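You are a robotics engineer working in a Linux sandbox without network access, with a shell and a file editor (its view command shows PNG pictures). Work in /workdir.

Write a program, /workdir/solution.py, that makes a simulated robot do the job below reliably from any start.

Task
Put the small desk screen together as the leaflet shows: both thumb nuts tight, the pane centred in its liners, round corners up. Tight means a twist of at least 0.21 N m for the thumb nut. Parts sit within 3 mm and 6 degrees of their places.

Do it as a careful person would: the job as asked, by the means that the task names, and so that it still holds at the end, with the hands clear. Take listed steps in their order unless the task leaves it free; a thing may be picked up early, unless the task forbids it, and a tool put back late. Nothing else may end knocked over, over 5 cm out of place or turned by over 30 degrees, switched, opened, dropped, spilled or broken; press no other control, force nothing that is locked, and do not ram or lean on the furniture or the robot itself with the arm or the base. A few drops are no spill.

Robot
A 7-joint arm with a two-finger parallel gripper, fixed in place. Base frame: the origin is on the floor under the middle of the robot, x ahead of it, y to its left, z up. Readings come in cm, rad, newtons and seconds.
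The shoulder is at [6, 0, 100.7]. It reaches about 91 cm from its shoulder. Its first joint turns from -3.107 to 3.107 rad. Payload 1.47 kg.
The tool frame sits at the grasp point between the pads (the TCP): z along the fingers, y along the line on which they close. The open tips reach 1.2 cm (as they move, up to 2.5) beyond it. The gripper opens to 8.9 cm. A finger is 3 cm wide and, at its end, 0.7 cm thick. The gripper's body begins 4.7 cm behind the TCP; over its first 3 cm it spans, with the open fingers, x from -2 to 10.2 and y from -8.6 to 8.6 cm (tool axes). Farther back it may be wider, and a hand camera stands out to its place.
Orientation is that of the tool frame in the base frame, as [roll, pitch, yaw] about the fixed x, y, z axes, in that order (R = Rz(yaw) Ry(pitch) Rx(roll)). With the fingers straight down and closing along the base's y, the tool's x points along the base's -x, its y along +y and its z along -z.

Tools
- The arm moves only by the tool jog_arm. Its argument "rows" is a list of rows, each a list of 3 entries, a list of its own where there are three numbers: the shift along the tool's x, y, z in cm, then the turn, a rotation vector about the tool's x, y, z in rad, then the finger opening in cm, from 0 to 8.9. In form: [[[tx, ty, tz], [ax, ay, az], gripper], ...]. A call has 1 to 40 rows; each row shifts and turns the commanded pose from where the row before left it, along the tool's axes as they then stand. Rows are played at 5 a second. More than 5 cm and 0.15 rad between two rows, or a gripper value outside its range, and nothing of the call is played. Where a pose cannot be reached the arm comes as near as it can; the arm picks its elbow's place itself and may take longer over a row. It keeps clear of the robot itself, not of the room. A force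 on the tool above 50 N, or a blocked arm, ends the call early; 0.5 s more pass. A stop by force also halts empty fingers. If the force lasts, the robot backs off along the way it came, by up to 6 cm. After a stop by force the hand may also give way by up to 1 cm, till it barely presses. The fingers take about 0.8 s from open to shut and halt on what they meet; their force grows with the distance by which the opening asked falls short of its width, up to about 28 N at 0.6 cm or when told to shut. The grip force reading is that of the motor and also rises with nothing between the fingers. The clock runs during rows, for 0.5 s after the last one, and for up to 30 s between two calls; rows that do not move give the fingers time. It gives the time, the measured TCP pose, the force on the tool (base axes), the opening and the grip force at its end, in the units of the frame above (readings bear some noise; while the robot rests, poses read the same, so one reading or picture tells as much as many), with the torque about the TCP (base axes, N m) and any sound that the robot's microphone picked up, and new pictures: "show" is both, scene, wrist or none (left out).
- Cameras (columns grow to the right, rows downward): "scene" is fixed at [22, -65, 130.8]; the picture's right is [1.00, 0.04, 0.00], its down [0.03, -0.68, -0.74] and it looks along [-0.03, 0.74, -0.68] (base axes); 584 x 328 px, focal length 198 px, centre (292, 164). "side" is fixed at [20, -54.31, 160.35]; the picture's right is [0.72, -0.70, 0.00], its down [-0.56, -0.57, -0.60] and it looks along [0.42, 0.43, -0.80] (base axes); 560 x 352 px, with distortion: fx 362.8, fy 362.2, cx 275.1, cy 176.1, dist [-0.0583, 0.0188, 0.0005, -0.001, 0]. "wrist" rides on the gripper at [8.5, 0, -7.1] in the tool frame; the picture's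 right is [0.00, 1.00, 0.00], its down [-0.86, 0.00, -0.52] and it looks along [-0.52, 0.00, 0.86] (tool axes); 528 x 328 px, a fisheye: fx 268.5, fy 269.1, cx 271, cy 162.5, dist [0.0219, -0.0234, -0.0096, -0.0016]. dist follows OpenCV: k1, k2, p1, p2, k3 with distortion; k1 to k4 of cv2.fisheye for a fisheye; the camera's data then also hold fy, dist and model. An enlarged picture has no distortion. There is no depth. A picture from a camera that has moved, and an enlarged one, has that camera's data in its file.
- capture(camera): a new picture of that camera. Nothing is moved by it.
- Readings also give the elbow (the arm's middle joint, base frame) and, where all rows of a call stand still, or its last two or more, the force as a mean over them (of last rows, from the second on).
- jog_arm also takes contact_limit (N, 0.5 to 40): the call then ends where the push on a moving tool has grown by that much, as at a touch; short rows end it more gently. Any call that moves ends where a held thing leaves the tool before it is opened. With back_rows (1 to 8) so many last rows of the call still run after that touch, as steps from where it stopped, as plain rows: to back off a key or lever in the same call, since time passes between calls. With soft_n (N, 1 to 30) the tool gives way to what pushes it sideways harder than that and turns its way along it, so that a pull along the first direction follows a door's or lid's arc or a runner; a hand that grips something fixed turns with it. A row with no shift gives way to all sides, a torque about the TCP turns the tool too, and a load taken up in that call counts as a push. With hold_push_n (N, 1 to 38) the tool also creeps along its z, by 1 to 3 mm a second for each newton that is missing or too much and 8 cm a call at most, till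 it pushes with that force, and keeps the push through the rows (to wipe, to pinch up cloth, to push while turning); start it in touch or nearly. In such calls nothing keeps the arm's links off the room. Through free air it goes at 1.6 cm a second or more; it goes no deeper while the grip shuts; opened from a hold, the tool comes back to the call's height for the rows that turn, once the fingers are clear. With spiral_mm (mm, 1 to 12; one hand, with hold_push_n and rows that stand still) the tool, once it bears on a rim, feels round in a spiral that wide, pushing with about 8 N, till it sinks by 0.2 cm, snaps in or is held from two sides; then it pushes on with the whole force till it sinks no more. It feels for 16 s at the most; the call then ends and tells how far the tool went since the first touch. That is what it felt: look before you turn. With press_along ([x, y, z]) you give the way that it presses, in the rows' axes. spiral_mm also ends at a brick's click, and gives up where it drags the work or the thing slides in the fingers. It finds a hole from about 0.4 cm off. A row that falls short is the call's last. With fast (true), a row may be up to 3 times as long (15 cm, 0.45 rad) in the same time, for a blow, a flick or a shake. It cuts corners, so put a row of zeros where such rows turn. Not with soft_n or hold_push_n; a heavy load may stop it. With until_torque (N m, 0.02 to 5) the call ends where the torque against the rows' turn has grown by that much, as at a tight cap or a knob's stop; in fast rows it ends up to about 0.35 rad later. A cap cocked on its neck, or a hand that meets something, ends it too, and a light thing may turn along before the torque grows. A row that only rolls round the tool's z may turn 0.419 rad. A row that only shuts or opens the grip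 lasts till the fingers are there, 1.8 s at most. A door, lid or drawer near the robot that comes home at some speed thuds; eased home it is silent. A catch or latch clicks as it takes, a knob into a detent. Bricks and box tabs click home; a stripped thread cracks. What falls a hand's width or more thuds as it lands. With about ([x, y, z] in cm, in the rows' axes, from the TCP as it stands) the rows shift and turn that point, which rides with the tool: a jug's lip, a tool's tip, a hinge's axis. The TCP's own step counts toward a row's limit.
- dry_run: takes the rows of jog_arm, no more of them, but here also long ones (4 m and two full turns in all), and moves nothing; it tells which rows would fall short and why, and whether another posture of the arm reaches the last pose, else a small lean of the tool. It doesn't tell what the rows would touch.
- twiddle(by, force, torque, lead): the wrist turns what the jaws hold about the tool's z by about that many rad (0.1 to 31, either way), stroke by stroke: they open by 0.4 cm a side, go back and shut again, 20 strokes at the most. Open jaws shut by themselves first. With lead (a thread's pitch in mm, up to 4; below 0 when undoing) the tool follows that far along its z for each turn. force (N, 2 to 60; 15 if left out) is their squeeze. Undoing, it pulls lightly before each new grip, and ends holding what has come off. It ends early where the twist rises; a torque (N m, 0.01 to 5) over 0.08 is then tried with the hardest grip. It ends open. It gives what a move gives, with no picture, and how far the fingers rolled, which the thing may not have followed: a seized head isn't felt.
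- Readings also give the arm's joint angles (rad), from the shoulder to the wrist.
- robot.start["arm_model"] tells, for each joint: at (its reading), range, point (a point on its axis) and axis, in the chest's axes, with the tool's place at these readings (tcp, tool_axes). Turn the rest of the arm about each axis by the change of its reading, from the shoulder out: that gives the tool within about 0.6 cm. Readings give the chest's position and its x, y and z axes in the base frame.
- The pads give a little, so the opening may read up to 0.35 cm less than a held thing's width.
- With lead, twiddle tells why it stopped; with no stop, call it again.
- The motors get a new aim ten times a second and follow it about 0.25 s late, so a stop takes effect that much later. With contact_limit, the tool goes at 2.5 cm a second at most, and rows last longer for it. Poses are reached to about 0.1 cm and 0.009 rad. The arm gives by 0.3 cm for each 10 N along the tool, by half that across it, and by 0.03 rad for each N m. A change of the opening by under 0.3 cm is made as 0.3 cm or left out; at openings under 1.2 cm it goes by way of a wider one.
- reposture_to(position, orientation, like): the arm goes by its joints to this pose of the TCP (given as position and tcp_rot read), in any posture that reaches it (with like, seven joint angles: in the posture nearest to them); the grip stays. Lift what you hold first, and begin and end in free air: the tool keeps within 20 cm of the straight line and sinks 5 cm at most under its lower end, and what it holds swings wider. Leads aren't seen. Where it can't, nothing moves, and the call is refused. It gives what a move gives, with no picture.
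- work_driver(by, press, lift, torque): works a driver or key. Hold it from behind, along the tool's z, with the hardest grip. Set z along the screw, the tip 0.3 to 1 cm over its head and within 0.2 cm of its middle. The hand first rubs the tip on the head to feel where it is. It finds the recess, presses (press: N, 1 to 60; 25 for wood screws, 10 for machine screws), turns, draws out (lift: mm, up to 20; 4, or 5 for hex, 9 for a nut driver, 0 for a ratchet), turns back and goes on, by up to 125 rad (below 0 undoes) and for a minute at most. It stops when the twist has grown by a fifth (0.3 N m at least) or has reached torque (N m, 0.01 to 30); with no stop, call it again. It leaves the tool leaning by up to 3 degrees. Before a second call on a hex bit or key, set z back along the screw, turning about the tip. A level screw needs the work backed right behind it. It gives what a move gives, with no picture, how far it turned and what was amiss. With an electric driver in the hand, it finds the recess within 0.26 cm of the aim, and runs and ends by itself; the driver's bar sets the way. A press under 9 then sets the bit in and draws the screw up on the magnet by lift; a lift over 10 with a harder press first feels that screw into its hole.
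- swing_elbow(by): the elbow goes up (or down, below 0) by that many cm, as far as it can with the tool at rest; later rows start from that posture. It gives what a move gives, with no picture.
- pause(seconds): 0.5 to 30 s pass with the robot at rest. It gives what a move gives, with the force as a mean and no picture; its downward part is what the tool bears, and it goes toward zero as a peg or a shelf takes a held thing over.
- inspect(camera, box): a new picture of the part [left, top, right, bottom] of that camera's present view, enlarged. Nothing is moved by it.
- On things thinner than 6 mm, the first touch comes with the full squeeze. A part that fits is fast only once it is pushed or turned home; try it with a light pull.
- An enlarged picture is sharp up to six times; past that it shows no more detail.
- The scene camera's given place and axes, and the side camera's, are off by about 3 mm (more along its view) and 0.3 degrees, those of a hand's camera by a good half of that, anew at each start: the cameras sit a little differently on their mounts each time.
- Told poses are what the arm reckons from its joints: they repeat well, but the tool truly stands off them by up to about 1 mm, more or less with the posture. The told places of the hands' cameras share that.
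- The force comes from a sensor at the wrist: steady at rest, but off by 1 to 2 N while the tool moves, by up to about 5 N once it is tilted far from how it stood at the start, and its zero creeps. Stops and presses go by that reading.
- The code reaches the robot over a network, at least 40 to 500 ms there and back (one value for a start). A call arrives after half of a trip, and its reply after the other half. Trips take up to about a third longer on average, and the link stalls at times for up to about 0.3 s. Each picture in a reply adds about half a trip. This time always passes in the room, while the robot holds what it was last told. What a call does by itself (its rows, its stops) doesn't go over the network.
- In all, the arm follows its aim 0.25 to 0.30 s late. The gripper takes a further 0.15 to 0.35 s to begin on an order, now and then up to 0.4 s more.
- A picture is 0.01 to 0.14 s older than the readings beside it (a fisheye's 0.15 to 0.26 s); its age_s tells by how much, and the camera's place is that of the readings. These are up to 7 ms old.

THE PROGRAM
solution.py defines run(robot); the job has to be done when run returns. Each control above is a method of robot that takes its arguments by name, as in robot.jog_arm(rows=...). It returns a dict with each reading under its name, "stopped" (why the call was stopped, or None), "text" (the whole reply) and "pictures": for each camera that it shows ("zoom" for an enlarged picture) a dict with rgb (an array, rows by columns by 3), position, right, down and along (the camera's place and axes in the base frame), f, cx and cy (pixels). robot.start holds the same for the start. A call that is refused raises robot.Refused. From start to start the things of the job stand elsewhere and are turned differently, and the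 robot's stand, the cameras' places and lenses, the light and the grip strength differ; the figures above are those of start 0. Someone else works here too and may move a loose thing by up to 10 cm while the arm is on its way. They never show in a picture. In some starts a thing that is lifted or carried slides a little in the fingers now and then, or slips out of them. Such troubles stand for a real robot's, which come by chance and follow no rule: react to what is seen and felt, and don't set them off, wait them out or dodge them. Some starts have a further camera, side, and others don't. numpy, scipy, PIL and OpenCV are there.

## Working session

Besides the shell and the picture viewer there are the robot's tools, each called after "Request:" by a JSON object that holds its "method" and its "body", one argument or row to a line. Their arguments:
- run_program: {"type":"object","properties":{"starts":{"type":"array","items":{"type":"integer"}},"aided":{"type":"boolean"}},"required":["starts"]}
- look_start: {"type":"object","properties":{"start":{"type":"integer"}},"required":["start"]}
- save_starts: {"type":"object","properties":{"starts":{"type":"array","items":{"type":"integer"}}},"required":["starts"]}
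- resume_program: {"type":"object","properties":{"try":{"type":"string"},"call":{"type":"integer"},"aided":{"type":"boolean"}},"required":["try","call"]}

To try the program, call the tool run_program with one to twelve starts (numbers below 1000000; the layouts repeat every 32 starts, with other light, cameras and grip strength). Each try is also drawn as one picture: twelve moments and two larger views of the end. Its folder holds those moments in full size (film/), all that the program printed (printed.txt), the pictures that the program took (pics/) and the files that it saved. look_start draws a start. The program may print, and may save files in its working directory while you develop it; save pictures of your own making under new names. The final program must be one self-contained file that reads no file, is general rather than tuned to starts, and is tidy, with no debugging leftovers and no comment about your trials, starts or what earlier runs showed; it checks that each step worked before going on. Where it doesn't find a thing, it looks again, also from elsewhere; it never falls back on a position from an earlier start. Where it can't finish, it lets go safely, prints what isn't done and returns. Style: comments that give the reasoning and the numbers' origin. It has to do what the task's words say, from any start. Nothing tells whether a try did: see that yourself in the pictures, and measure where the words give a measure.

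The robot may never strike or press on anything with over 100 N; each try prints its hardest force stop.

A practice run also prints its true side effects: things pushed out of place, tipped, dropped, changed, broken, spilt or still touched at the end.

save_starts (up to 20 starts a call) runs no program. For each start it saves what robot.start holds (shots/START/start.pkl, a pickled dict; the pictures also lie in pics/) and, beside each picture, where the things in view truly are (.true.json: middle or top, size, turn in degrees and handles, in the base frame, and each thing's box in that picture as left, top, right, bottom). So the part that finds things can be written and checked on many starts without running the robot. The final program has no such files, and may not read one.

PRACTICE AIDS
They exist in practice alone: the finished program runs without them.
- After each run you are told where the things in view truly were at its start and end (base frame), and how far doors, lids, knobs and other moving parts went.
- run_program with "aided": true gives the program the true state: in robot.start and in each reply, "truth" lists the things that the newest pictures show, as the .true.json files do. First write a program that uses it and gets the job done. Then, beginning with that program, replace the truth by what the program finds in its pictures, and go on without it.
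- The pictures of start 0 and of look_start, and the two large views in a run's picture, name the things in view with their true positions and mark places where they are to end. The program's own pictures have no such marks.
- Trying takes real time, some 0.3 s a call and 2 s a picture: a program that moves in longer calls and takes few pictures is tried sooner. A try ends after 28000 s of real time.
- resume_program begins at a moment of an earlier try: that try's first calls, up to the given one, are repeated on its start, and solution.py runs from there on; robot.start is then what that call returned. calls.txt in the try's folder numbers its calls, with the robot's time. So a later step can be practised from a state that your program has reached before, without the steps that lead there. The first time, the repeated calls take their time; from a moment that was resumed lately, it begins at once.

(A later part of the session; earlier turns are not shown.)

```bash
cd /workdir && cat src/c_arm.py src/d_scene.py
```

```text
# ------------------------------------------------------------------ the arm

OPEN = 8.9


class Arm:
    """Moves the tool to poses of the base frame and takes pictures with the hand's camera."""

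    def __init__(self, robot):
        self.robot = robot
        self.opening = OPEN
        self.note(robot.start)
        self.aim = self.tool.copy()
        told = robot.start["pictures"]["wrist"]
        axes = np.array([told["right"], told["down"], told["along"]], float).T
        self.lens = Picture(told, pose(told["position"], rotvec(axes)))
        self.mount = inv(self.tool) @ self.lens.pose
        model = robot.start["arm_model"]
        joints, tcp = np.array(model["point"]), np.array(model["tcp"])
        self.shoulder = np.array(robot.start["chest position"]) + joints[1]
        self.span = norm(joints[3] - joints[1]) + norm(joints[5] - joints[3])
        wrist = np.array(model["tool_axes"]) @ (joints[5] - tcp)
        self.wrist_aside, self.wrist_back = norm(wrist[:2]), -wrist[2]

    def note(self, reply):
        self.reply = reply
        self.tool = np.eye(4)
        self.tool[:3, :3] = Rotation.from_euler("xyz", reply["tcp_rot"]).as_matrix()
        self.tool[:3, 3] = reply["position"]
        self.width = reply["width"]
        self.force = np.array(reply["wrist_force"], float)
        return reply

    def spare(self, T):
        """Reach left over at a pose (cm). The wrist circles the tool's axis, and takes the
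        place on that circle that is nearest to the shoulder."""
        s = carry(inv(T), self.shoulder)
        return self.span - np.hypot(norm(s[:2]) - self.wrist_aside, s[2] + self.wrist_back)

    def wind(self, T):
        """The last joint's angle from its end of travel, 0 to 2 pi. It is the side of the tool on
        which the elbow lies, and that stands about 25 cm above the shoulder."""
        elbow = carry(inv(T), self.shoulder + 25 * UP)
        return np.arctan2(elbow[1], elbow[0]) % FULL

    def bearing(self, T):
        return np.arctan2(T[1, 3] - self.shoulder[1], T[0, 3] - self.shoulder[0])

    def reaches(self, T, lift, spare=0.7):
        """Whether a pose, and the place `lift` above it, are in reach with room for corrections."""
        return min(self.spare(T), self.spare(raised(T, lift))) > spare

    def leaning(self, T, point, lift):
        """T leaned toward the robot about `point`, as little as its reach needs and 0.1 rad at most."""
        axis = pose(turn=UP * self.bearing(T))[:3, 1]
        poses = [swung(T, point, -axis * tilt) for tilt in np.arange(0, 0.101, 0.005)]
        return next((T for T in poses if self.reaches(T, lift, 0.45)), poses[-1])

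    def within_reach(self, T, spare):
        """T drawn in toward the robot, on its level, until that much reach is left over."""
        inward = pose(-0.1 * np.array([np.cos(self.bearing(T)), np.sin(self.bearing(T)), 0]))
        for _ in range(400):
            if self.spare(T) >= spare:
                break
            T = inward @ T
        return T

    def path(self, start, goal, step, wind=None):
        """Poses on the way to `goal`, straight as far as the reach allows, with a soft start and stop.

        The hand turns the way round that keeps the last joint in its range, or that arrives at
        `wind`. A small turn may overrun the range; the arm makes up for that with its elbow.
        """
        now = np.pi - self.reply["joint angles"][6]
        now += wrap(self.wind(start) - now)
        if wind is None:
            turn = wrap(self.wind(goal) - now)
            wind = now + turn if abs(turn) < 0.3 and abs(now + turn - np.pi) < np.pi + 0.3 else self.wind(goal)
        rough = wind - now + wrap(self.bearing(goal) - self.bearing(start))
        yaw = rough + wrap(heading(goal @ inv(start)) - rough)
        tilt = rotvec(inv(start) @ pose(turn=(0, 0, -yaw)) @ goal)
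        shift = goal[:3, 3] - start[:3, 3]
        # 0.11 rad a row, sped up by 0.3 in mid-way, stays under the limit of 0.15 rad.
        count = int(np.ceil(max(norm(shift) / step, (abs(yaw) + norm(tilt)) / 0.11, 1)))
        spare = min(1.0, self.spare(start), self.spare(goal)) - 0.05
        poses = []
        for t in np.arange(1, count + 1) / count:
            t -= 0.3 * np.sin(2 * np.pi * t) / (2 * np.pi)
            T = pose(turn=(0, 0, yaw * t)) @ start @ pose(turn=tilt * t)
            T[:3, 3] = start[:3, 3] + shift * t
            poses.append(self.within_reach(T, spare))
        return poses

    def play(self, poses, **options):
        """Plays a list of poses. True if all were played, False if a touch ended it."""
        for first in range(0, len(poses), 40):
            rows = []
            for T in poses[first:first + 40]:
                row = inv(self.aim) @ T
                rows.append([row[:3, 3].tolist(), rotvec(row).tolist(), self.opening])
                self.aim = T
            reply = self.note(self.robot.jog_arm(rows=rows, **options))
            if "out of reach" in reply["text"]:
                self.aim = self.tool.copy()
                raise Trouble("the arm fell short of a pose")
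            if reply["stopped"]:
                self.aim = self.tool.copy()
                if "left the tool" in reply["stopped"]:
                    raise Trouble("the part slipped out of the fingers")
                return False
        return True

    def move(self, goal, via=(), wind=None, guard=None):
        """A move through free air; with `guard` it is slow, and a push of that many N ends it."""
        options = {"contact_limit": guard} if guard else {}
        for T in [*via, goal]:
            if self.spare(T) < 0.15:
                raise Trouble("a pose is out of reach")
            poses = self.path(self.aim, T, 0.5 if guard else 3.0, wind)
            if not self.play(poses + poses[-1:] * (T is goal), **options):
                raise Trouble("a move was stopped: %s" % self.reply["stopped"])
        # Rows are relative, so keep the reckoned aim tied to the readings. These scatter round
        # the aim by up to 0.1 cm; only a part of so small a difference is taken over.
        off = inv(self.aim) @ self.tool
        part = 1.0 if norm(off[:3, 3]) > 0.25 or norm(rotvec(off)) > 0.02 else 0.25
        self.aim = self.aim @ pose(part * off[:3, 3], part * rotvec(off))

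    def settle(self, goal, point):
        """Comes closer to `goal` than a plain move: `point` (tool frame) to within 0.3 mm sideways.

        The arm ignores steps under 0.1 cm, so each correction is made as a hop from above.
        """
        wanted = carry(goal, point)
        self.move(raised(goal, 0.25), guard=8)
        self.play([pose(wanted - carry(raised(self.tool, -0.25), point)) @ raised(self.aim, -0.25)] * 2)
        for _ in range(3):
            miss, turn = wanted - carry(self.tool, point), rotvec(goal @ inv(self.tool))
            log('   settle', miss, np.degrees(turn))  # DEV
            if norm(miss[:2]) < 0.03 and abs(turn[2]) < 0.004:
                break
            aim = swung(pose(0.7 * miss) @ self.aim, wanted, 0.7 * turn)
            self.play([raised(aim, 0.25), aim, aim])

    def feel(self, depth, limit):
        """Goes down by `depth`, or until it is pushed back by `limit` N; short rows stop gently."""
        count = int(np.ceil(depth / 0.15))
        self.play([raised(self.aim, -depth * k / count) for k in range(1, count + 1)], contact_limit=limit)

    def grip(self, opening):
        self.opening = float(min(opening, OPEN))
        self.play([self.aim] * 2)
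        return self.width

    def rise(self, height, guard=None):
        """Goes straight up by `height`, or as far as the reach allows."""
        while height > 0.2 and self.spare(raised(self.aim, height)) < 0.3:
            height -= 0.2
        if height > 0.2:
            self.move(raised(self.aim, height), guard=guard)

    def unwind(self):
        """Moves close to the robot can wind the first and third joints up against each other, and a
        steep lean can flip the wrist. The arm then goes by its joints to a plain posture, high up."""
        angles = self.reply["joint angles"]
        if abs(angles[2]) < 1.3 and abs(angles[4]) < 1.8 and angles[5] > -0.3:
            return
        with contextlib.suppress(Trouble):
            self.rise(8)
            self.move(self.within_reach(raised(self.aim, self.shoulder[2] + 10 - self.aim[2, 3]), 20))
        bearing = self.bearing(self.tool)
        T = grasp(self.tool[:3, 3], bearing, OPEN)
        with contextlib.suppress(self.robot.Refused):
            self.note(self.robot.reposture_to(
                position=T[:3, 3].tolist(), like=[bearing, 0, 0, 1.8, 0, 1.5, 0],
                orientation=Rotation.from_matrix(T[:3, :3]).as_euler("xyz").tolist()))
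            self.aim = self.tool.copy()

    def calibrate(self):
        """Finds the camera's true place on the hand from the open fingers. True if they were seen well."""
        picture = Picture(self.robot.capture(camera="wrist")["pictures"]["wrist"], self.tool @ self.mount)
        fit = locate(finger_outline(self.width), [self.tool], [picture], grid(np.eye(3), (0.9, 0.9, 0.9), 0.1),
                     0.1, (0.3, 0.3, 0.3, 0.003, 0.003, 0.003))
        log('CAL', ps(inv(self.tool) @ fit.pose), fit.share)  # DEV
        if fit.share > 0.75:
            self.mount = inv(fit.pose) @ picture.pose
        return fit.share > 0.75

    def picture(self, points=None, blockers=()):
        """The hand camera's whole view, or the part of it round `points`, enlarged."""
        if points is None:
            data = self.robot.capture(camera="wrist")["pictures"]["wrist"]
        else:
            pixels = self.lens.project(points, self.tool @ self.mount)
            low, high = pixels.min(0), pixels.max(0)
            # 88 px is a sixth of the width, past which enlarging shows no more.
            half = np.clip((high - low).max() / 2, 44, self.lens.size.min() // 2)
            middle = np.clip((low + high) / 2, half, self.lens.size - half)
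            frame = [int(v) for v in (*(middle - half), *(middle + half))]
            data = self.robot.inspect(camera="wrist", box=frame)["pictures"]["zoom"]
        picture = Picture(data, self.tool @ self.mount, blockers)
        picture.tool, picture.width = self.tool, self.width  # DEV
        picture.cover(fingers(round(self.width, 1)), self.tool)
        return picture


# ------------------------------------------------------------------ finding things

DESK = 75.0  # a standard desk's height
# How far a fit may stray from its start (cm, rad): a thing on a level top, and one that may lie askew.
RESTING = (2, 2, 0.25, 0.004, 0.004, 0.3)
FALLEN = (1, 1, 0.5, 0.08, 0.08, 0.3)
# Shares of an outline that lie on edges: a right fit has 0.8 to 1, a chance one seldom over 0.65.
LIKELY, SURE, VERY_SURE = 0.55, 0.68, 0.78
# How far a part may slide down between the pads and still be held: about half of the depth of its grasp.
SLIDE = {CLAMP: 3.0, NUT: 0.6, LINER: 1.0, PANE: 2.5}


class Thing:
    def __init__(self, shape, T):
        self.shape, self.pose = shape, T
        self.middle = carry(T, shape.middle)


def search_step(shape):
    """The scan's step for a small part: about as wide as the gaps between its edges."""
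    return 0.6 if shape is CLAMP else 0.3


class Scene:
    """What is known of the desk, and the ways to look at it and to move over it."""

    def __init__(self, arm):
        self.arm = arm
        self.plate = self.tray = self.pane = None
        self.backdrop = np.inf
        self.loose = []
        self.mounted = []  # (shape, pose on the plate)
        self.placed = None  # a part that was put in and has yet to pass its check
        self.load = None  # its pose is that of the tool in the held part's frame
        self.last_place = None  # of the part that was last missed or let go

    def assembly(self):
        return joined(PLATE.name, [(PLATE, np.eye(4))] + self.mounted)

    def unmounted(self):
        held = self.load is not None and self.load.shape is PANE
        return [thing for thing in (*self.loose, self.placed, None if held else self.pane) if thing]

    def known(self):
        things = self.unmounted()
        if self.plate is not None:
            things += [Thing(shape, self.plate @ T) for shape, T in [(PLATE, np.eye(4))] + self.mounted]
            things.append(Thing(RIM, self.tray))
        return things

    def free_spots(self, margin):
        """Level places on the tray, and on the desk toward the plate, that far from all that is known."""
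        between = (self.tray[:3, 3] + self.plate[:3, 3]) / 2 - (5, 0, 0)
        spots = np.vstack([carry(self.tray, grid(LEVEL, (6, 6), 3)), between + grid(LEVEL, (8, 12), 4)])
        spots[:, 2] = self.tray[2, 3]
        for thing in self.known():
            spots = spots[thing.shape.distance(carry(inv(thing.pose), spots)) > margin]
        return spots - TRAY_FLOOR * UP * (TRAY.distance(carry(inv(self.tray), spots)) > 1)[:, None]

    # ---- moving about

    def hand(self, tool, opening):
        """The shapes that move with the tool, each with its pose; a load also where it may slide to."""
        shapes = [(fingers(round(opening, 1)), tool), (BODY, tool)]
        if self.load:
            shape, T = self.load.shape, tool @ inv(self.load.pose)
            shapes += [(shape, T), (shape, raised(T, -SLIDE[shape]))]
        return shapes

    def room(self, tool, opening, but=None):
        """Distance from the hand at this pose, with its load, to the nearest known thing."""
        points = [carry(thing.pose, thing.shape.points[::3]) for thing in self.known()
                  if thing is not but and norm(thing.middle - tool[:3, 3]) < thing.shape.radius + 25]
        if not points:
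            return np.inf
        return min(shape.distance(carry(inv(T), np.vstack(points))).min() for shape, T in self.hand(tool, opening))

    def in_front(self, tool):
        """Whether the hand stays clear of the leaflet and the other things behind the work."""
        return carry(tool, BODY.corners)[:, 0].max() < self.backdrop

    def travel(self, goal, wind=None):
        """Goes to `goal` up, across and down.

        A load is carried as low as the things on the way allow, where a fall harms least: 2 cm clears
        the tray's rim and the plate, 4 cm the studs, 9.5 cm the clamps with their liners, 22.5 cm the pane.
        """
        arm = self.arm
        if not self.load:
            arm.unwind()
        for height in (2, 4, 6, 9.5, 22.5) if self.load else (9.5, 22.5):
            ends = []
            for T in (arm.aim, goal):
                low = min(lowest(*part) for part in self.hand(T, arm.width))
                ends.append(arm.within_reach(raised(T, max(0, DESK + height - low)), 0.4))
            if min(self.room(T, arm.width) for T in arm.path(*ends, 2.0, wind)) > 0.8:
                break
        if self.load: log('   carry at', height)  # DEV
        if norm(ends[0][:3, 3] - arm.aim[:3, 3]) > 0.3:
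            arm.move(ends[0])
        arm.move(ends[1], wind=wind)
        if norm(ends[1][:3, 3] - goal[:3, 3]) > 0.1:
            arm.move(goal, guard=8)

    def view(self, target, distance, side=None, slant=0.0, aside=0.0):
        """Aims the camera at `target` from the bearing `side`, `slant` off the vertical, then steps `aside`.

        It looks from nearer to the robot where that is out of reach, from farther out where the wrist
        would meet the robot's own base, and from higher where there is no room.
        """
        arm = self.arm
        if not self.load:
            # The fingers show in the picture: they are kept out of the target's way.
            arm.opening = 1.5 if aside else OPEN
        outward = arm.bearing(pose(target))
        way = pose(turn=UP * (outward if side is None else side))
        eye = target + carry(way, (distance * np.sin(slant), 0, distance * np.cos(slant)))
        outside = np.array([np.cos(outward), np.sin(outward), 0])
        if side is None:
            eye = eye + outside * max(0, 40 - (eye - arm.shoulder) @ outside)
        for _ in range(60):
            along = (target - eye) / norm(target - eye)
            right = np.cross(along, way[:3, 0])
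            right /= norm(right)
            camera = pose(eye)
            camera[:3, :3] = np.c_[right, np.cross(along, right), along]
            tool = camera @ pose((aside, 0, 0)) @ inv(arm.mount)
            if arm.spare(tool) < 1.0:
                eye = eye - outside - 0.3 * UP
            elif self.room(tool, OPEN) < 2.0:
                eye = eye + 2 * UP
            else:
                break
        self.travel(tool)

    def picture(self, points=None, blockers=()):
        """A picture, with what the hand holds among the things that hide others."""
        return self.arm.picture(points, [*blockers, *self.hand(self.arm.tool, OPEN)[2:3]])

    # ---- the big things

    def sweep(self, first):
        """Wide pictures of the places `first`, then of the desk within reach, each with its middle.

        Some look across from the side, since the upright pane is only a line from above.
        """
        views = [(place, None) for place in first]
        for bearing, across in ((0, 0), (-0.65, 1), (0.5, 0), (-0.4, 0), (0.6, -1), (-0.9, 1), (0, 1), (0.9, 0)):
            place = self.arm.shoulder + (70 if across else 57) * np.array([np.cos(bearing), np.sin(bearing), 0])
            views.append((place, bearing + across * 2.2 if across else None))
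        for place, side in views:
            target = np.r_[place[:2], DESK]
            if side is None:
                self.view(target, 42)
            else:
                self.view(target + 6 * UP, 42, side, 0.65)
            yield target, self.picture()

    def find_big(self, shapes, first=()):
        """Poses of big things; each is found in a wide picture and confirmed from another place."""
        found = {}
        for target, wide in self.sweep(first):
            for shape in shapes:
                if shape in found:
                    continue
                turns = np.pi if shape in (TRAY, PANE) else FULL
                # The pane's rack holds it 1.2 cm over the desk, and the plate has 0.2 cm feet.
                rest = pose(UP * {PANE: 1.2, TRAY: 0}.get(shape, 0.2))
                fit = search(shape, [rest], [wide], target, (28, 34), 1.5, turns, RESTING, 6)[0]
                show(shape.name, wide, (shape, fit))  # DEV
                if fit.share > SURE:
                    fit = self.confirm(shape, fit.pose)
                    if fit.share > VERY_SURE:
                        found[shape] = fit.pose
            if len(found) == len(shapes):
                return [found[shape] for shape in shapes]
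        raise Lost("not found: " + ", ".join(shape.name for shape in shapes if shape not in found))

    def facing(self, T):
        """The bearing of that side of an upright pane which is turned to the robot's front."""
        front = np.r_[self.arm.shoulder[:2] + (30, 0), 0] - T[:3, 3]
        return heading(T) + QUARTER * np.sign(T[:2, 1] @ front[:2])

    def confirm(self, shape, T):
        """The fit of a big thing near the pose T, in a closer picture."""
        if shape is PANE:
            self.view(carry(T, shape.middle), 34, self.facing(T), 0.7)
        else:
            self.view(carry(T, shape.middle), 33)
        picture = self.picture(shape.frame(T, 1.5),
                               [(thing.shape, thing.pose) for thing in self.unmounted() if thing.shape is not shape])
        starts = turned(shape, T, [-0.04, 0, 0.04] + [np.pi] * (shape not in (TRAY, PANE)))
        fit = locate(shape, starts, [picture], grid(picture.sight_axes(T), (1.7, 1.7, 0.9), 0.4), 0.4, RESTING)
        show(shape.name, picture, (shape, fit))  # DEV
        return fit

    def find_again(self, shape, T):
        """The pose of a big thing that stood at T and may have been moved since."""
        fit = self.confirm(shape, T)
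        return fit.pose if fit.share > VERY_SURE else self.find_big([shape], [T[:3, 3]] * (shape is not PANE))[0]

    def survey(self):
        """Sets the camera right, and finds the plate, the pane, and the tray with the small parts."""
        if not any(self.arm.calibrate() for _ in self.sweep(())):
            raise Trouble("the camera does not show the fingers")
        self.plate, tray, pane = self.find_big([PLATE, TRAY, PANE])
        self.pane = Thing(PANE, pane)
        # The leaflet is propped up a hand's width behind the plate, which is 12 cm deep.
        self.backdrop = self.plate[0, 3] + 14
        self.last_place = tray[:3, 3]
        self.survey_tray(tray)

    def survey_tray(self, tray=None):
        """Finds the parts that stand on the tray, and first the tray itself unless its pose is given."""
        if tray is None:
            self.loose = [thing for thing in self.loose
                          if TRAY.distance(carry(inv(self.tray), [thing.pose[:3, 3]]))[0] > 1]
            tray = self.find_again(TRAY, raised(self.tray, -TRAY_FLOOR))
        # The plate's small details tell the desk's height better than the rim does.
        self.tray = flat(*tray[:2, 3], self.plate[2, 3] - 0.2 + TRAY_FLOOR, heading(tray))
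        self.view(self.tray[:3, 3], 30)
        picture = self.picture(TRAY.frame(self.tray, 1))
        for shape, ((upright, period), *_) in RESTS.items():
            if self.missing(shape):
                fits = search(shape, [upright], [picture], self.tray[:3, 3], (14, 14), search_step(shape), period,
                              RESTING)
                show(shape.name, picture, *[(shape, f) for f in fits[:2]])  # DEV
                for thing in (Thing(shape, fit.pose) for fit in fits if fit.share > VERY_SURE):
                    # One that was just missed or dropped may not stand upright: a hunt looks closer.
                    doubtful = norm((thing.middle - self.last_place)[:2]) < 2.5
                    if self.missing(shape) and self.is_new(shape, thing.pose) and not doubtful:
                        self.loose.append(thing)

    def missing(self, shape):
        """How many of the two parts of this shape are not accounted for."""
        return 2 - sum(thing.shape is shape for thing in (*self.known(), self.load) if thing)

    # ---- small parts that were moved or have fallen

    def loose_ones(self, shape):
        """The loose parts of a shape. One that is missing is looked for first: it may lie in the way."""
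        if self.missing(shape):
            self.hunt(shape)
        things = [thing for thing in self.loose if thing.shape is shape]
        if not things:
            raise Lost("no %s was found" % shape.name)
        return things

    def hunt(self, shape):
        examined = []
        for place in self.sightings(shape):
            if all(norm((place - other)[:2]) > 2 for other in examined):
                examined.append(place)
                fit = self.examine(shape, place)
                if fit and fit.share > SURE:
                    # So small a lean is the fit's own error.
                    T = flat(*fit.pose[:3, 3], heading(fit.pose)) if lean(fit.pose) < 0.06 else fit.pose
                    self.loose.insert(0, Thing(shape, T))
                    return

    def sightings(self, shape):
        """Places where a part may lie: its last one, then whatever looks like it in views of 28 cm
        squares round there, of the tray and the plate, and farther and farther off."""
        near = self.last_place
        yield near
        rings = [near + circle(radius, 0, n=n) for radius, n in ((18, 5), (36, 9))]
        for x, y, _ in (near, self.tray[:3, 3], self.plate[:3, 3], *rings[0], *rings[1]):
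            centre = np.array([x, y, self.tray[2, 3]])
            if not self.on_desk(centre):
                continue
            self.view(centre, 30)
            picture = self.picture(centre + box(-14, 14, -14, 14, 0, 1))
            for thing in self.known():
                picture.ignore(thing.shape, thing.pose)
            for rests in (RESTS[shape][:1], RESTS[shape][1:]):
                fits = self.unknown(shape, [picture], centre, 14, rests)
                show('hunt', picture, *[(shape, f) for f in fits[:2]])  # DEV
                yield from (carry(fit.pose, shape.middle) for fit in fits[:2] if fit.share > LIKELY)

    def unknown(self, shape, pictures, centre, span, rests):
        """Fits round `centre` that are not those of known things, the best first."""
        for picture in pictures:
            picture.keep_to(shape)
        fits = [fit for rest, period in rests for fit in search(
            shape, [rest], pictures, centre, (span, span), search_step(shape), period, FALLEN, 2 + span // 2)]
        return sorted((fit for fit in fits if self.is_new(shape, fit.pose)), key=lambda fit: -fit.share)

    def on_desk(self, point):
        """Whether a point is over the work area, the strip of 36 cm between the desk's edge and the leaflet."""
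        return self.backdrop - 36 < point[0] < self.backdrop + 3 and point[2] > self.tray[2, 3] - 1.2

    def is_new(self, shape, T):
        """Whether a part could lie at T: on the desk, not in a known thing, nor on the edges of its twin."""
        for thing in self.known():
            margin, most = (0.5, 0.4) if thing.shape is shape else (-0.3, 0.15)
            if np.mean(thing.shape.distance(carry(inv(thing.pose) @ T, shape.points)) < margin) > most:
                return False
        return self.on_desk(np.r_[carry(T, shape.middle)[:2], lowest(shape, T)])

    def examine(self, shape, place):
        """The best fit within 4 cm of a place, in close pictures from the left and the right.

        The two views tell the height, too: the part may lie on the desk, the tray, the plate or a
        clamp's flange, or stand on a stud or in a slot.
        """
        centre = np.r_[place[:2], self.tray[2, 3]]
        near = [(thing.shape, thing.pose) for thing in self.known()
                if thing.shape in SLIDE and norm(thing.middle - centre) < 12]
        pictures = []
        for aside in (7, -7):
            # The hand is turned alike for both, so that the camera's error is the same in them.
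            self.view(centre + UP, 23, aside=aside)
            reach = 4 + shape.radius
            pictures.append(self.picture(centre + box(-reach, reach, -reach, reach, 0, 4), near))
        rests = [(raised(rest, height), period) for rest, period in RESTS[shape] for height in (-0.1, 0.7)]
        if norm((centre - self.plate[:3, 3])[:2]) < PLATE.radius:
            upright, period = RESTS[shape][0]
            rests += [(raised(upright, height), period) for height in (1.4, 2.1, 3.2, 5.0, 6.2)]
        fits = self.unknown(shape, pictures, centre, 4, rests)
        if fits and fits[0].share < VERY_SURE:
            tilted = [tilt_to_fit(shape, fit.pose, pictures, search_step(shape) / 2) for fit in fits[:5]]
            fits += [fit for fit in tilted if self.is_new(shape, fit.pose)]
        for picture in pictures: show('examine', picture, *[(shape, f) for f in sorted(fits, key=lambda f: -f.share)[:1]])  # DEV
        return max(fits, key=lambda fit: fit.share, default=None)
```

```bash
cd /workdir && sed -n 1,360p src/e_job.py
```

```text
# ------------------------------------------------------------------ the job

# How a part can shift (cm) and turn (rad) in the fingers, in the tool's axes. The flat pads let it
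# turn about their closing line alone. Of the pane, the camera sees only the top edge.
HELD = np.array([0.5, 0.03, 0.5, 0.008, 0.15, 0.008])
HELD_PANE = np.array([0.01, 0.03, 0.01, 0.001, 0.001, 0.008])
# What each part measures between the pads, where it is taken.
WIDTH = {CLAMP: 3.3, NUT: 2.8, LINER: 2.2, PANE: 0.6}
# A liner's home in its clamp, and the pane's on the plate.
POCKET = pose((0, SLOT_Y, SLOT_FLOOR))
PANE_HOME = pose((0, STUD_Y + SLOT_Y, PLATE_TOP + SLOT_FLOOR + LINER_FLOOR))
# Fingertips at the height LIPS on a liner stay 0.2 cm over the clamp when it is home. That is a weak
# hold, so it is taken deeper by PROUD, and let go that much early; it slides the rest by itself.
LIPS, PROUD = CLAMP_TOP - SLOT_FLOOR + 0.2, 0.8
# The studs are M8, of 1.25 mm pitch, and a nut comes to rest on one 0.75 cm above the flange.
THREAD, PITCH = 0.75, 0.125
TIGHT = 0.21  # N m, as the task says
# Where a part meets a rim it is tried on these rings round its place, across a slot first. Their step
# is about a part's play in its place, and the last is as wide as a measure can be off.
HOPS = [hop for k in (1, 2, 3) for hop in sorted(circle(0.1 * k, 0, n=4 * k), key=lambda hop: abs(hop[0]))]
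# Where a fallen part is taken to be turned up: (point, bearing of the closing line, width), in its frame.
HANDLES = {CLAMP: [((0, SLOT_Y, 2.4), 0, 3.3), ((0, SLOT_Y, 3.2), QUARTER, 3.6)],
           NUT: [((0, 0, z), a, 2.8) for z in (0.6, 1.1) for a in np.arange(12) * np.pi / 12],
           LINER: [((0, 0, 3.4), 0, 2.2), ((0, 0, 4.0), QUARTER, 1.9), ((0, 0, 1.0), 0, 2.2)]}


def pinch(shape, G):
    """What a shape measures between the pads, 3 cm wide, with the tool at G in its frame."""
    x, y, z = carry(inv(G), shape.points).T
    return 2 * abs(y[(abs(x) < 1.5) & (abs(z) < 2.4)]).max(initial=0)


class Hand:
    """Takes parts, puts them down and knows how they sit in the fingers."""

    def __init__(self, arm, scene):
        self.arm, self.scene = arm, scene
        self.width = 0.0
        self.source = None  # the tool's pose when it took the held part
        self.tried = []  # its poses that are not to be chosen again

    @property
    def hold(self):
        """The tool's pose in the frame of the part that it holds."""
        return self.scene.load.pose

    def fit_hold(self, picture, slide=0.0, freedom=1.0):
        """The held part's fit, as far as `slide` below where it should hang: its share and the hold."""
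        shape, hold, tool = self.scene.load.shape, self.hold, self.arm.tool
        # The height of the pane's edge shows only in its apparent width: it is tried step by step.
        loose, pitch, step = (HELD_PANE, 0, 0.3) if shape is PANE else (HELD, freedom * (0.3 + slide / 4), 1.0)
        loose = loose * (freedom, 1, freedom, 1, freedom, 1)
        T, axes, pads = tool @ inv(hold), abs(hold[:3, :3]), (0, 0, 1.5)
        slack = np.r_[axes @ loose[:3], axes @ loose[3:]]
        starts = [raised(swung(T, carry(tool, pads), tool[:3, 1] * angle), -drop)
                  for drop in np.arange(0, slide + 0.01, step) for angle in grid([[1]], [pitch], 0.05)[:, 0]]
        fit = locate(PINCHED_LINER if shape is LINER else shape, starts, [picture],
                     grid(T[:3, :3].T, 1.8 * slack[:3], 0.15), 0.15, slack, 5, carry(hold, pads))
        show('held', picture, (shape, fit))  # DEV
        return fit.share, inv(fit.pose) @ tool

    def check_hold(self):
        """Measures how the part sits in the fingers: it may have slid or turned between them."""
        arm, load = self.arm, self.scene.load

        def look(margin):
            if load.shape is PANE:
                return arm.picture(carry(arm.tool, box(-4, 9, -4, 4, -1, 3)))
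            return arm.picture(load.shape.frame(arm.tool @ inv(load.pose), margin))

        picture = look(1.2)
        share, hold = self.fit_hold(picture)
        if load.shape is LINER:
            # Black between dark fingers, it shows few edges: only a clear change is believed.
            kept, _ = self.fit_hold(picture, freedom=0.05)
            if share < kept + 0.12:
                share, hold = max(share, kept), load.pose
        if share < VERY_SURE:
            share_slid, hold_slid = self.fit_hold(look(1.2 + SLIDE[load.shape]), SLIDE[load.shape])
            if share_slid > share + 0.12:
                share, hold = share_slid, hold_slid
        if share < LIKELY:
            raise Trouble("the %s is not seen in the fingers" % load.shape.name)
        change = inv(load.pose) @ hold  # DEV
        log('   in hand change', change[:3, 3], np.degrees(rotvec(change)))  # DEV
        load.pose = hold

    def take(self, shape, T, G, width):
        """Comes down on the part at T, with the tool at G in the part's frame, and shuts the fingers."""
        arm, tool = self.arm, T @ G
        self.tried.append(tool)
        # As nearly straight down as it can while the pads stay parallel to the part's faces.
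        way = UP - tool[2, 1] * tool[:3, 1]
        arm.move(pose(way * (arm.aim[2, 3] - tool[2, 3]) / way[2]) @ tool)
        with contextlib.suppress(Trouble):
            arm.move(tool, guard=6)
        # A touch in the last millimetres is that of the tips on what the part lies on.
        if norm((arm.tool - tool)[:3, 3]) > 0.35:
            raise Trouble("the fingers met something on the way to the %s" % shape.name)
        arm.grip(0)
        # The flat pads set the part square to the hand and midway between them.
        hold = G @ pose((inv(tool) @ arm.tool)[:3, 3] * (1, 0, 1))
        self.width, self.source, self.scene.load = width, arm.tool, Thing(shape, hold)
        # The pads give by up to 0.35 cm.
        if abs(arm.width - width) > 0.4:
            self.let_go(0)
            raise Trouble("the %s is not between the fingers" % shape.name)
        self.tried.pop()

    def strain(self, tool, opening, thing=None):
        """How ill a pose suits to take `thing` or put a part down. Less than 0.6 cm of room counts
        most, then that it failed before; the last joint's ends of travel count least."""
        again = sum(norm((tool - other)[:3, 3]) < 0.5 and norm(rotvec(inv(tool) @ other)) < 0.3
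                    for other in self.tried)
        return (2 * max(0, 0.6 - self.scene.room(tool, opening, thing)) + 0.4 * again
                + 0.3 * (not self.scene.in_front(tool)) + 0.05 * abs(np.cos(self.arm.wind(tool) / 2)))

    def let_go(self, rise):
        arm, scene = self.arm, self.scene
        scene.last_place = carry(arm.tool @ inv(self.hold), scene.load.shape.middle)
        scene.load = None
        arm.grip(max(self.width, arm.width) + 1.0)
        arm.rise(rise)

    def set_down(self, tool):
        """Lowers the held part, with the tool at about that pose, until it rests, and lets go."""
        arm = self.arm
        with contextlib.suppress(Trouble):
            self.scene.travel(arm.within_reach(raised(tool, 1.5 + SLIDE[self.scene.load.shape]), 0.3))
        arm.feel(max(0, arm.aim[2, 3] - tool[2, 3]) + 1, 4)
        self.let_go(7)

    def put_back(self):
        """Brings the held part back: the pane into its rack, any other to a free spot."""
        scene, shape = self.scene, self.scene.load.shape
        if shape is not PANE:
            self.arm.unwind()
        self.arm.rise(5, guard=20)
        if shape is PANE:
            # The rack's slots are 3 cm deep.
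            self.swing(self.source)
            self.lower(scene.pane.pose, 3, 1.3, gap=1.2)
            self.let_go(7)
            return
        scene.survey_tray()
        middle = carry(self.source @ inv(self.hold), shape.middle)
        tools = [self.source] + [pose((spot - middle) * (1, 1, 0)) @ self.source
                                 for spot in scene.free_spots(shape.radius + 1)]
        self.set_down(min(tools, key=lambda tool: self.strain(tool, OPEN) + 9 * (not self.arm.reaches(tool, 7))))

    def fetch(self, shape, grasps, clear):
        """Takes a loose part. `grasps` are (cost, tool pose in the part's frame) pairs.

        The hand stops `clear` above it for a last look, as someone may have moved it.
        """
        arm, scene = self.arm, self.scene
        opening = WIDTH[shape] + 1.2
        for _ in range(5):
            things = scene.loose_ones(shape)
            options = [(cost + self.strain(thing.pose @ G, opening, thing), thing, G)
                       for thing in things for cost, G in grasps if arm.reaches(thing.pose @ G, clear + 1)]
            _, thing, G = min(options, key=lambda option: option[0], default=(0, things[0], None))
            # One that has fallen over goes first, as does one that no grasp gets at.
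            if lean(things[0].pose) > 0.25:
                self.turn_up(things[0])
            elif G is None or scene.room(thing.pose @ G, opening, thing) < -0.15:
                self.turn_up(thing)
            else:
                break
        else:
            raise Trouble("the %s cannot be stood up within reach" % shape.name)
        arm.opening = opening
        scene.travel(raised(thing.pose @ G, clear))
        picture = scene.picture(shape.frame(thing.pose, 1.5))
        starts = turned(shape, thing.pose, [0] if shape is NUT else [-0.1, 0, 0.1])
        fit = locate(shape, starts, [picture], grid(picture.sight_axes(thing.pose), (1, 1, 0.5), 0.2), 0.2,
                     (1, 1, 0.1, 0.004, 0.004, 0.001 if shape is NUT else 0.2))
        if fit.share < SURE:
            fit = tilt_to_fit(shape, thing.pose, [picture], 0.15)
        show(shape.name, picture, (shape, fit))  # DEV
        scene.loose.remove(thing)
        scene.last_place = thing.middle
        if fit.share < SURE or lean(fit.pose) > 0.35:
            raise Trouble("the %s is not where it was seen" % shape.name)
        self.take(shape, fit.pose, G, WIDTH[shape])
        arm.rise(1.0, guard=12)

    def turn_up(self, thing):
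        """Stands a part up on a free spot; where that takes two moves, this is the first."""
        arm, scene, shape = self.arm, self.scene, thing.shape
        scene.loose.remove(thing)
        scene.last_place = thing.middle
        G, goal = self.plan_turn(thing)
        log('   turn up', ps(thing.pose), 'tool', ps(thing.pose @ G), '->', ps(goal @ G))  # DEV
        arm.opening = pinch(shape, G) + 1.4
        scene.travel(arm.within_reach(raised(thing.pose @ G, 5), 0.4))
        self.take(shape, thing.pose, G, pinch(shape, G))
        arm.rise(shape.radius + 2, guard=12)
        self.tried.append(goal @ G)
        self.set_down(goal @ G)

    def plan_turn(self, thing):
        """A grasp for a fallen part and a pose to put it down in, turned about the closing line.

        The hand can't lie flat on the desk, so it leans one way to take the part and the other way to
        put it down. Best is a grasp that leans little and has the handle deep between the pads.
        """
        arm, shape = self.arm, thing.shape

        def over_floor(T, G, width, fall=0.0):
            floor = lowest(shape, T) - fall
            return (lowest(fingers(width), T @ G) > floor + 0.2 and lowest(BODY, T @ G) > floor + 1.2
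                    and abs((T @ G)[2, 1]) < 0.6)

        def cost(T, G):
            """The hand leans best across the arm: along it, it needs more reach or a stretched wrist."""
            tool = T @ G
            if not arm.reaches(tool, 6):
                return np.inf
            along = tool[:2, 2] @ (np.cos(arm.bearing(tool)), np.sin(arm.bearing(tool)))
            return self.strain(tool, pinch(shape, G) + 1.4) + 0.5 * abs(along) + abs(tool[2, 1])

        spots = [pose(spot, UP * yaw) for spot in self.scene.free_spots(shape.radius + 1.5)
                 for yaw in np.arange(8) * np.pi / 4]
        for rest, _ in RESTS[shape]:
            options = []
            for (point, bearing, width), side, tilt, aside, depth in itertools.product(
                    HANDLES[shape], (QUARTER, -QUARTER), np.arange(0, FULL, 0.07), (-0.9, 0, 0.9), (0.3, 0.6, 1)):
                G = grasp(point, bearing + side, width, tilt) @ pose((aside, 0, depth))
                # The nut is so low that a leaning finger meets the desk first, and it falls the rest.
                if (over_floor(thing.pose, G, width) and over_floor(rest, G, width, 1.2 * (shape is NUT))
                        and pinch(shape, G) < width + 1):
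                    steep = max((T @ G)[2, 2] for T in (thing.pose, rest))
                    options.append((cost(thing.pose, G) + 1.5 * steep - min(depth, 1.5 - abs(aside)), G))
            for total, G in sorted(options, key=lambda option: option[0])[:12]:
                # Of the spots that suit, one near the robot, where it can take the part in any way.
                costs = [cost(spot @ rest, G) + 0.02 * norm(spot[:3, 3] - arm.shoulder) for spot in spots]
                if total + min(costs, default=np.inf) < np.inf:
                    return G, spots[np.argmin(costs)] @ rest
        raise Trouble("the fallen %s cannot be turned up" % shape.name)

    def swing(self, goal):
        """Carries the pane to above `goal`, so far in front of the leaflet that its ends can swing round."""
        arm = self.arm
        # The liners stand 8.2 cm over the desk, and the rack less.
        height = DESK + 9 + SLIDE[PANE] + self.hold[2, 3]
        ends = [arm.within_reach(raised(T, height - T[2, 3]), 0.8) for T in (arm.aim, goal)]
        front = self.scene.backdrop - PANE_HALF - 1
        arm.move(ends[1], via=[pose((min(0, front - T[0, 3]), 0, 0)) @ T for T in ends])

    def two_views(self, hover, aside, points, blockers=()):
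        """Pictures of a place from both sides of a hovering pose, with the hand turned as it will
        be when it puts the part in: the camera's error is then the same for part and place."""
        pictures = []
        for side in (1, -1):
            T = self.arm.within_reach(hover @ pose((0, side * aside, 0)), 0.4)
            if pictures:
                self.arm.move(T)
            else:
                self.scene.travel(T)
            pictures.append(self.scene.picture(points, blockers))
        return pictures

    def lower(self, home, entry, within, gap=0.6):
        """Puts the held part in at `home`, or a hop beside it, and returns the place where it went in.

        It begins to engage `entry` above its home, and is lined up `gap` above that. It counts as in
        once it meets firm ground `within` cm of its height there.
        """
        arm, places, deepest = self.arm, [home], np.inf
        for _ in HOPS:
            place = places.pop(0)
            # Anew each time: a touch on a rim can turn the part between the pads.
            self.check_hold()
            goal = arm.leaning(place @ self.hold, place[:3, 3], entry + gap + 0.25)
            arm.move(arm.within_reach(raised(goal, max(arm.aim[2, 3] - goal[2, 3], entry + gap)), 0.3))
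            arm.settle(raised(goal, entry + gap), inv(self.hold)[:3, 3])
            left = self.sink(goal, entry)
            if 0.4 < left < within:
                # The hand also gets lower while the part only gives way between the pads.
                self.check_hold()
                left = (arm.tool @ inv(self.hold))[2, 3] - place[2, 3]
            log('  HOP', (inv(home) @ place)[:2, 3], 'left', left)  # DEV
            if left < within:
                return place
            if left < deepest - 0.25:
                # It got past one rim and has met the next: the search goes on from here.
                places, deepest = [place @ pose(hop) for hop in HOPS], left
            arm.rise(max(gap, entry + gap - left), guard=20)
        raise Trouble("the %s does not go in" % self.scene.load.shape.name)

    def sink(self, goal, entry):
        """Feels the tool down to `goal` for as long as it gains, and returns the height that is left."""
        arm = self.arm
        # 4 N finds a rim gently. Farther in there is friction to overcome, most of all on the rubber.
        firm = 12 if self.scene.load.shape in (LINER, PANE) else 6
        before, left = np.inf, arm.tool[2, 3] - goal[2, 3]
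        while left > 0.2 and before - left > 0.12:
            arm.feel(left + 0.5, 4 if left > entry - 0.8 else firm)
            before, left = left, arm.tool[2, 3] - goal[2, 3]
            log('TOUCH left', left, arm.force)  # DEV
        return left


def fit_near(shape, T, pictures, pivot, span=0.6, turn=0.03):
    """The fit of a thing that should stand within `span` cm and `turn` rad of T."""
    fit = locate(shape, [T], pictures, grid(np.eye(3), (span, span, min(span, 0.31)), 0.15), 0.15,
                 (span, span, 0.3, 0.004, 0.004, turn), pivot=pivot)
    for picture in pictures: show('at_' + shape.name, picture, (shape, fit))  # DEV
    log('   vs expected', ps(inv(T) @ fit.pose))  # DEV
    return fit


def measure(shape, T, pictures, pivot, **spread):
    """Its pose. From so near, even a bevel counts as a missed edge, so a low share has to do."""
    fit = fit_near(shape, T, pictures, pivot, **spread)
    if fit.share < 0.45:
        raise Trouble("the %s is not where it was" % shape.name)
    return fit.pose


class Placed(Thing):
    """A part that was put in: its pose is its home, `hold` the grasp that put it there."""

    def __init__(self, shape, home, hold):
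        super().__init__(shape, home)
        self.hold, self.mends = hold, 0
        self.height = 0.0  # how far it still has to go down


class Job:
    """The leaflet's steps. Each has a `put` that brings the part in, and a `check` that tells
    whether it sits right, and mends what it can if it doesn't."""

    def __init__(self, robot):
        self.robot = robot
        self.arm = Arm(robot)
        self.scene = Scene(self.arm)
        self.hand = Hand(self.arm, self.scene)

    def release(self, home, rise=0):
        self.scene.placed = Placed(self.scene.load.shape, home, self.hand.hold)
        self.hand.let_go(rise)

    def look_at_placed(self, height, blockers=()):
        """A picture of the placed part from `height` above the pose in which the hand left it."""
        arm, placed = self.arm, self.scene.placed
        arm.opening = WIDTH[placed.shape] + 1
        tool = placed.pose @ placed.hold
        if norm((tool - arm.aim)[:2, 3]) < 1.5:
            arm.rise(tool[2, 3] + height - arm.aim[2, 3])
        else:
            self.scene.travel(arm.within_reach(raised(tool, height), 0.4))
        return self.scene.picture(placed.shape.frame(placed.pose, 1.5), blockers)

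    def fit_placed(self, blocker):
        """Looks at the placed part beside `blocker`, and notes its place and its height over its home."""
        placed = self.scene.placed
```

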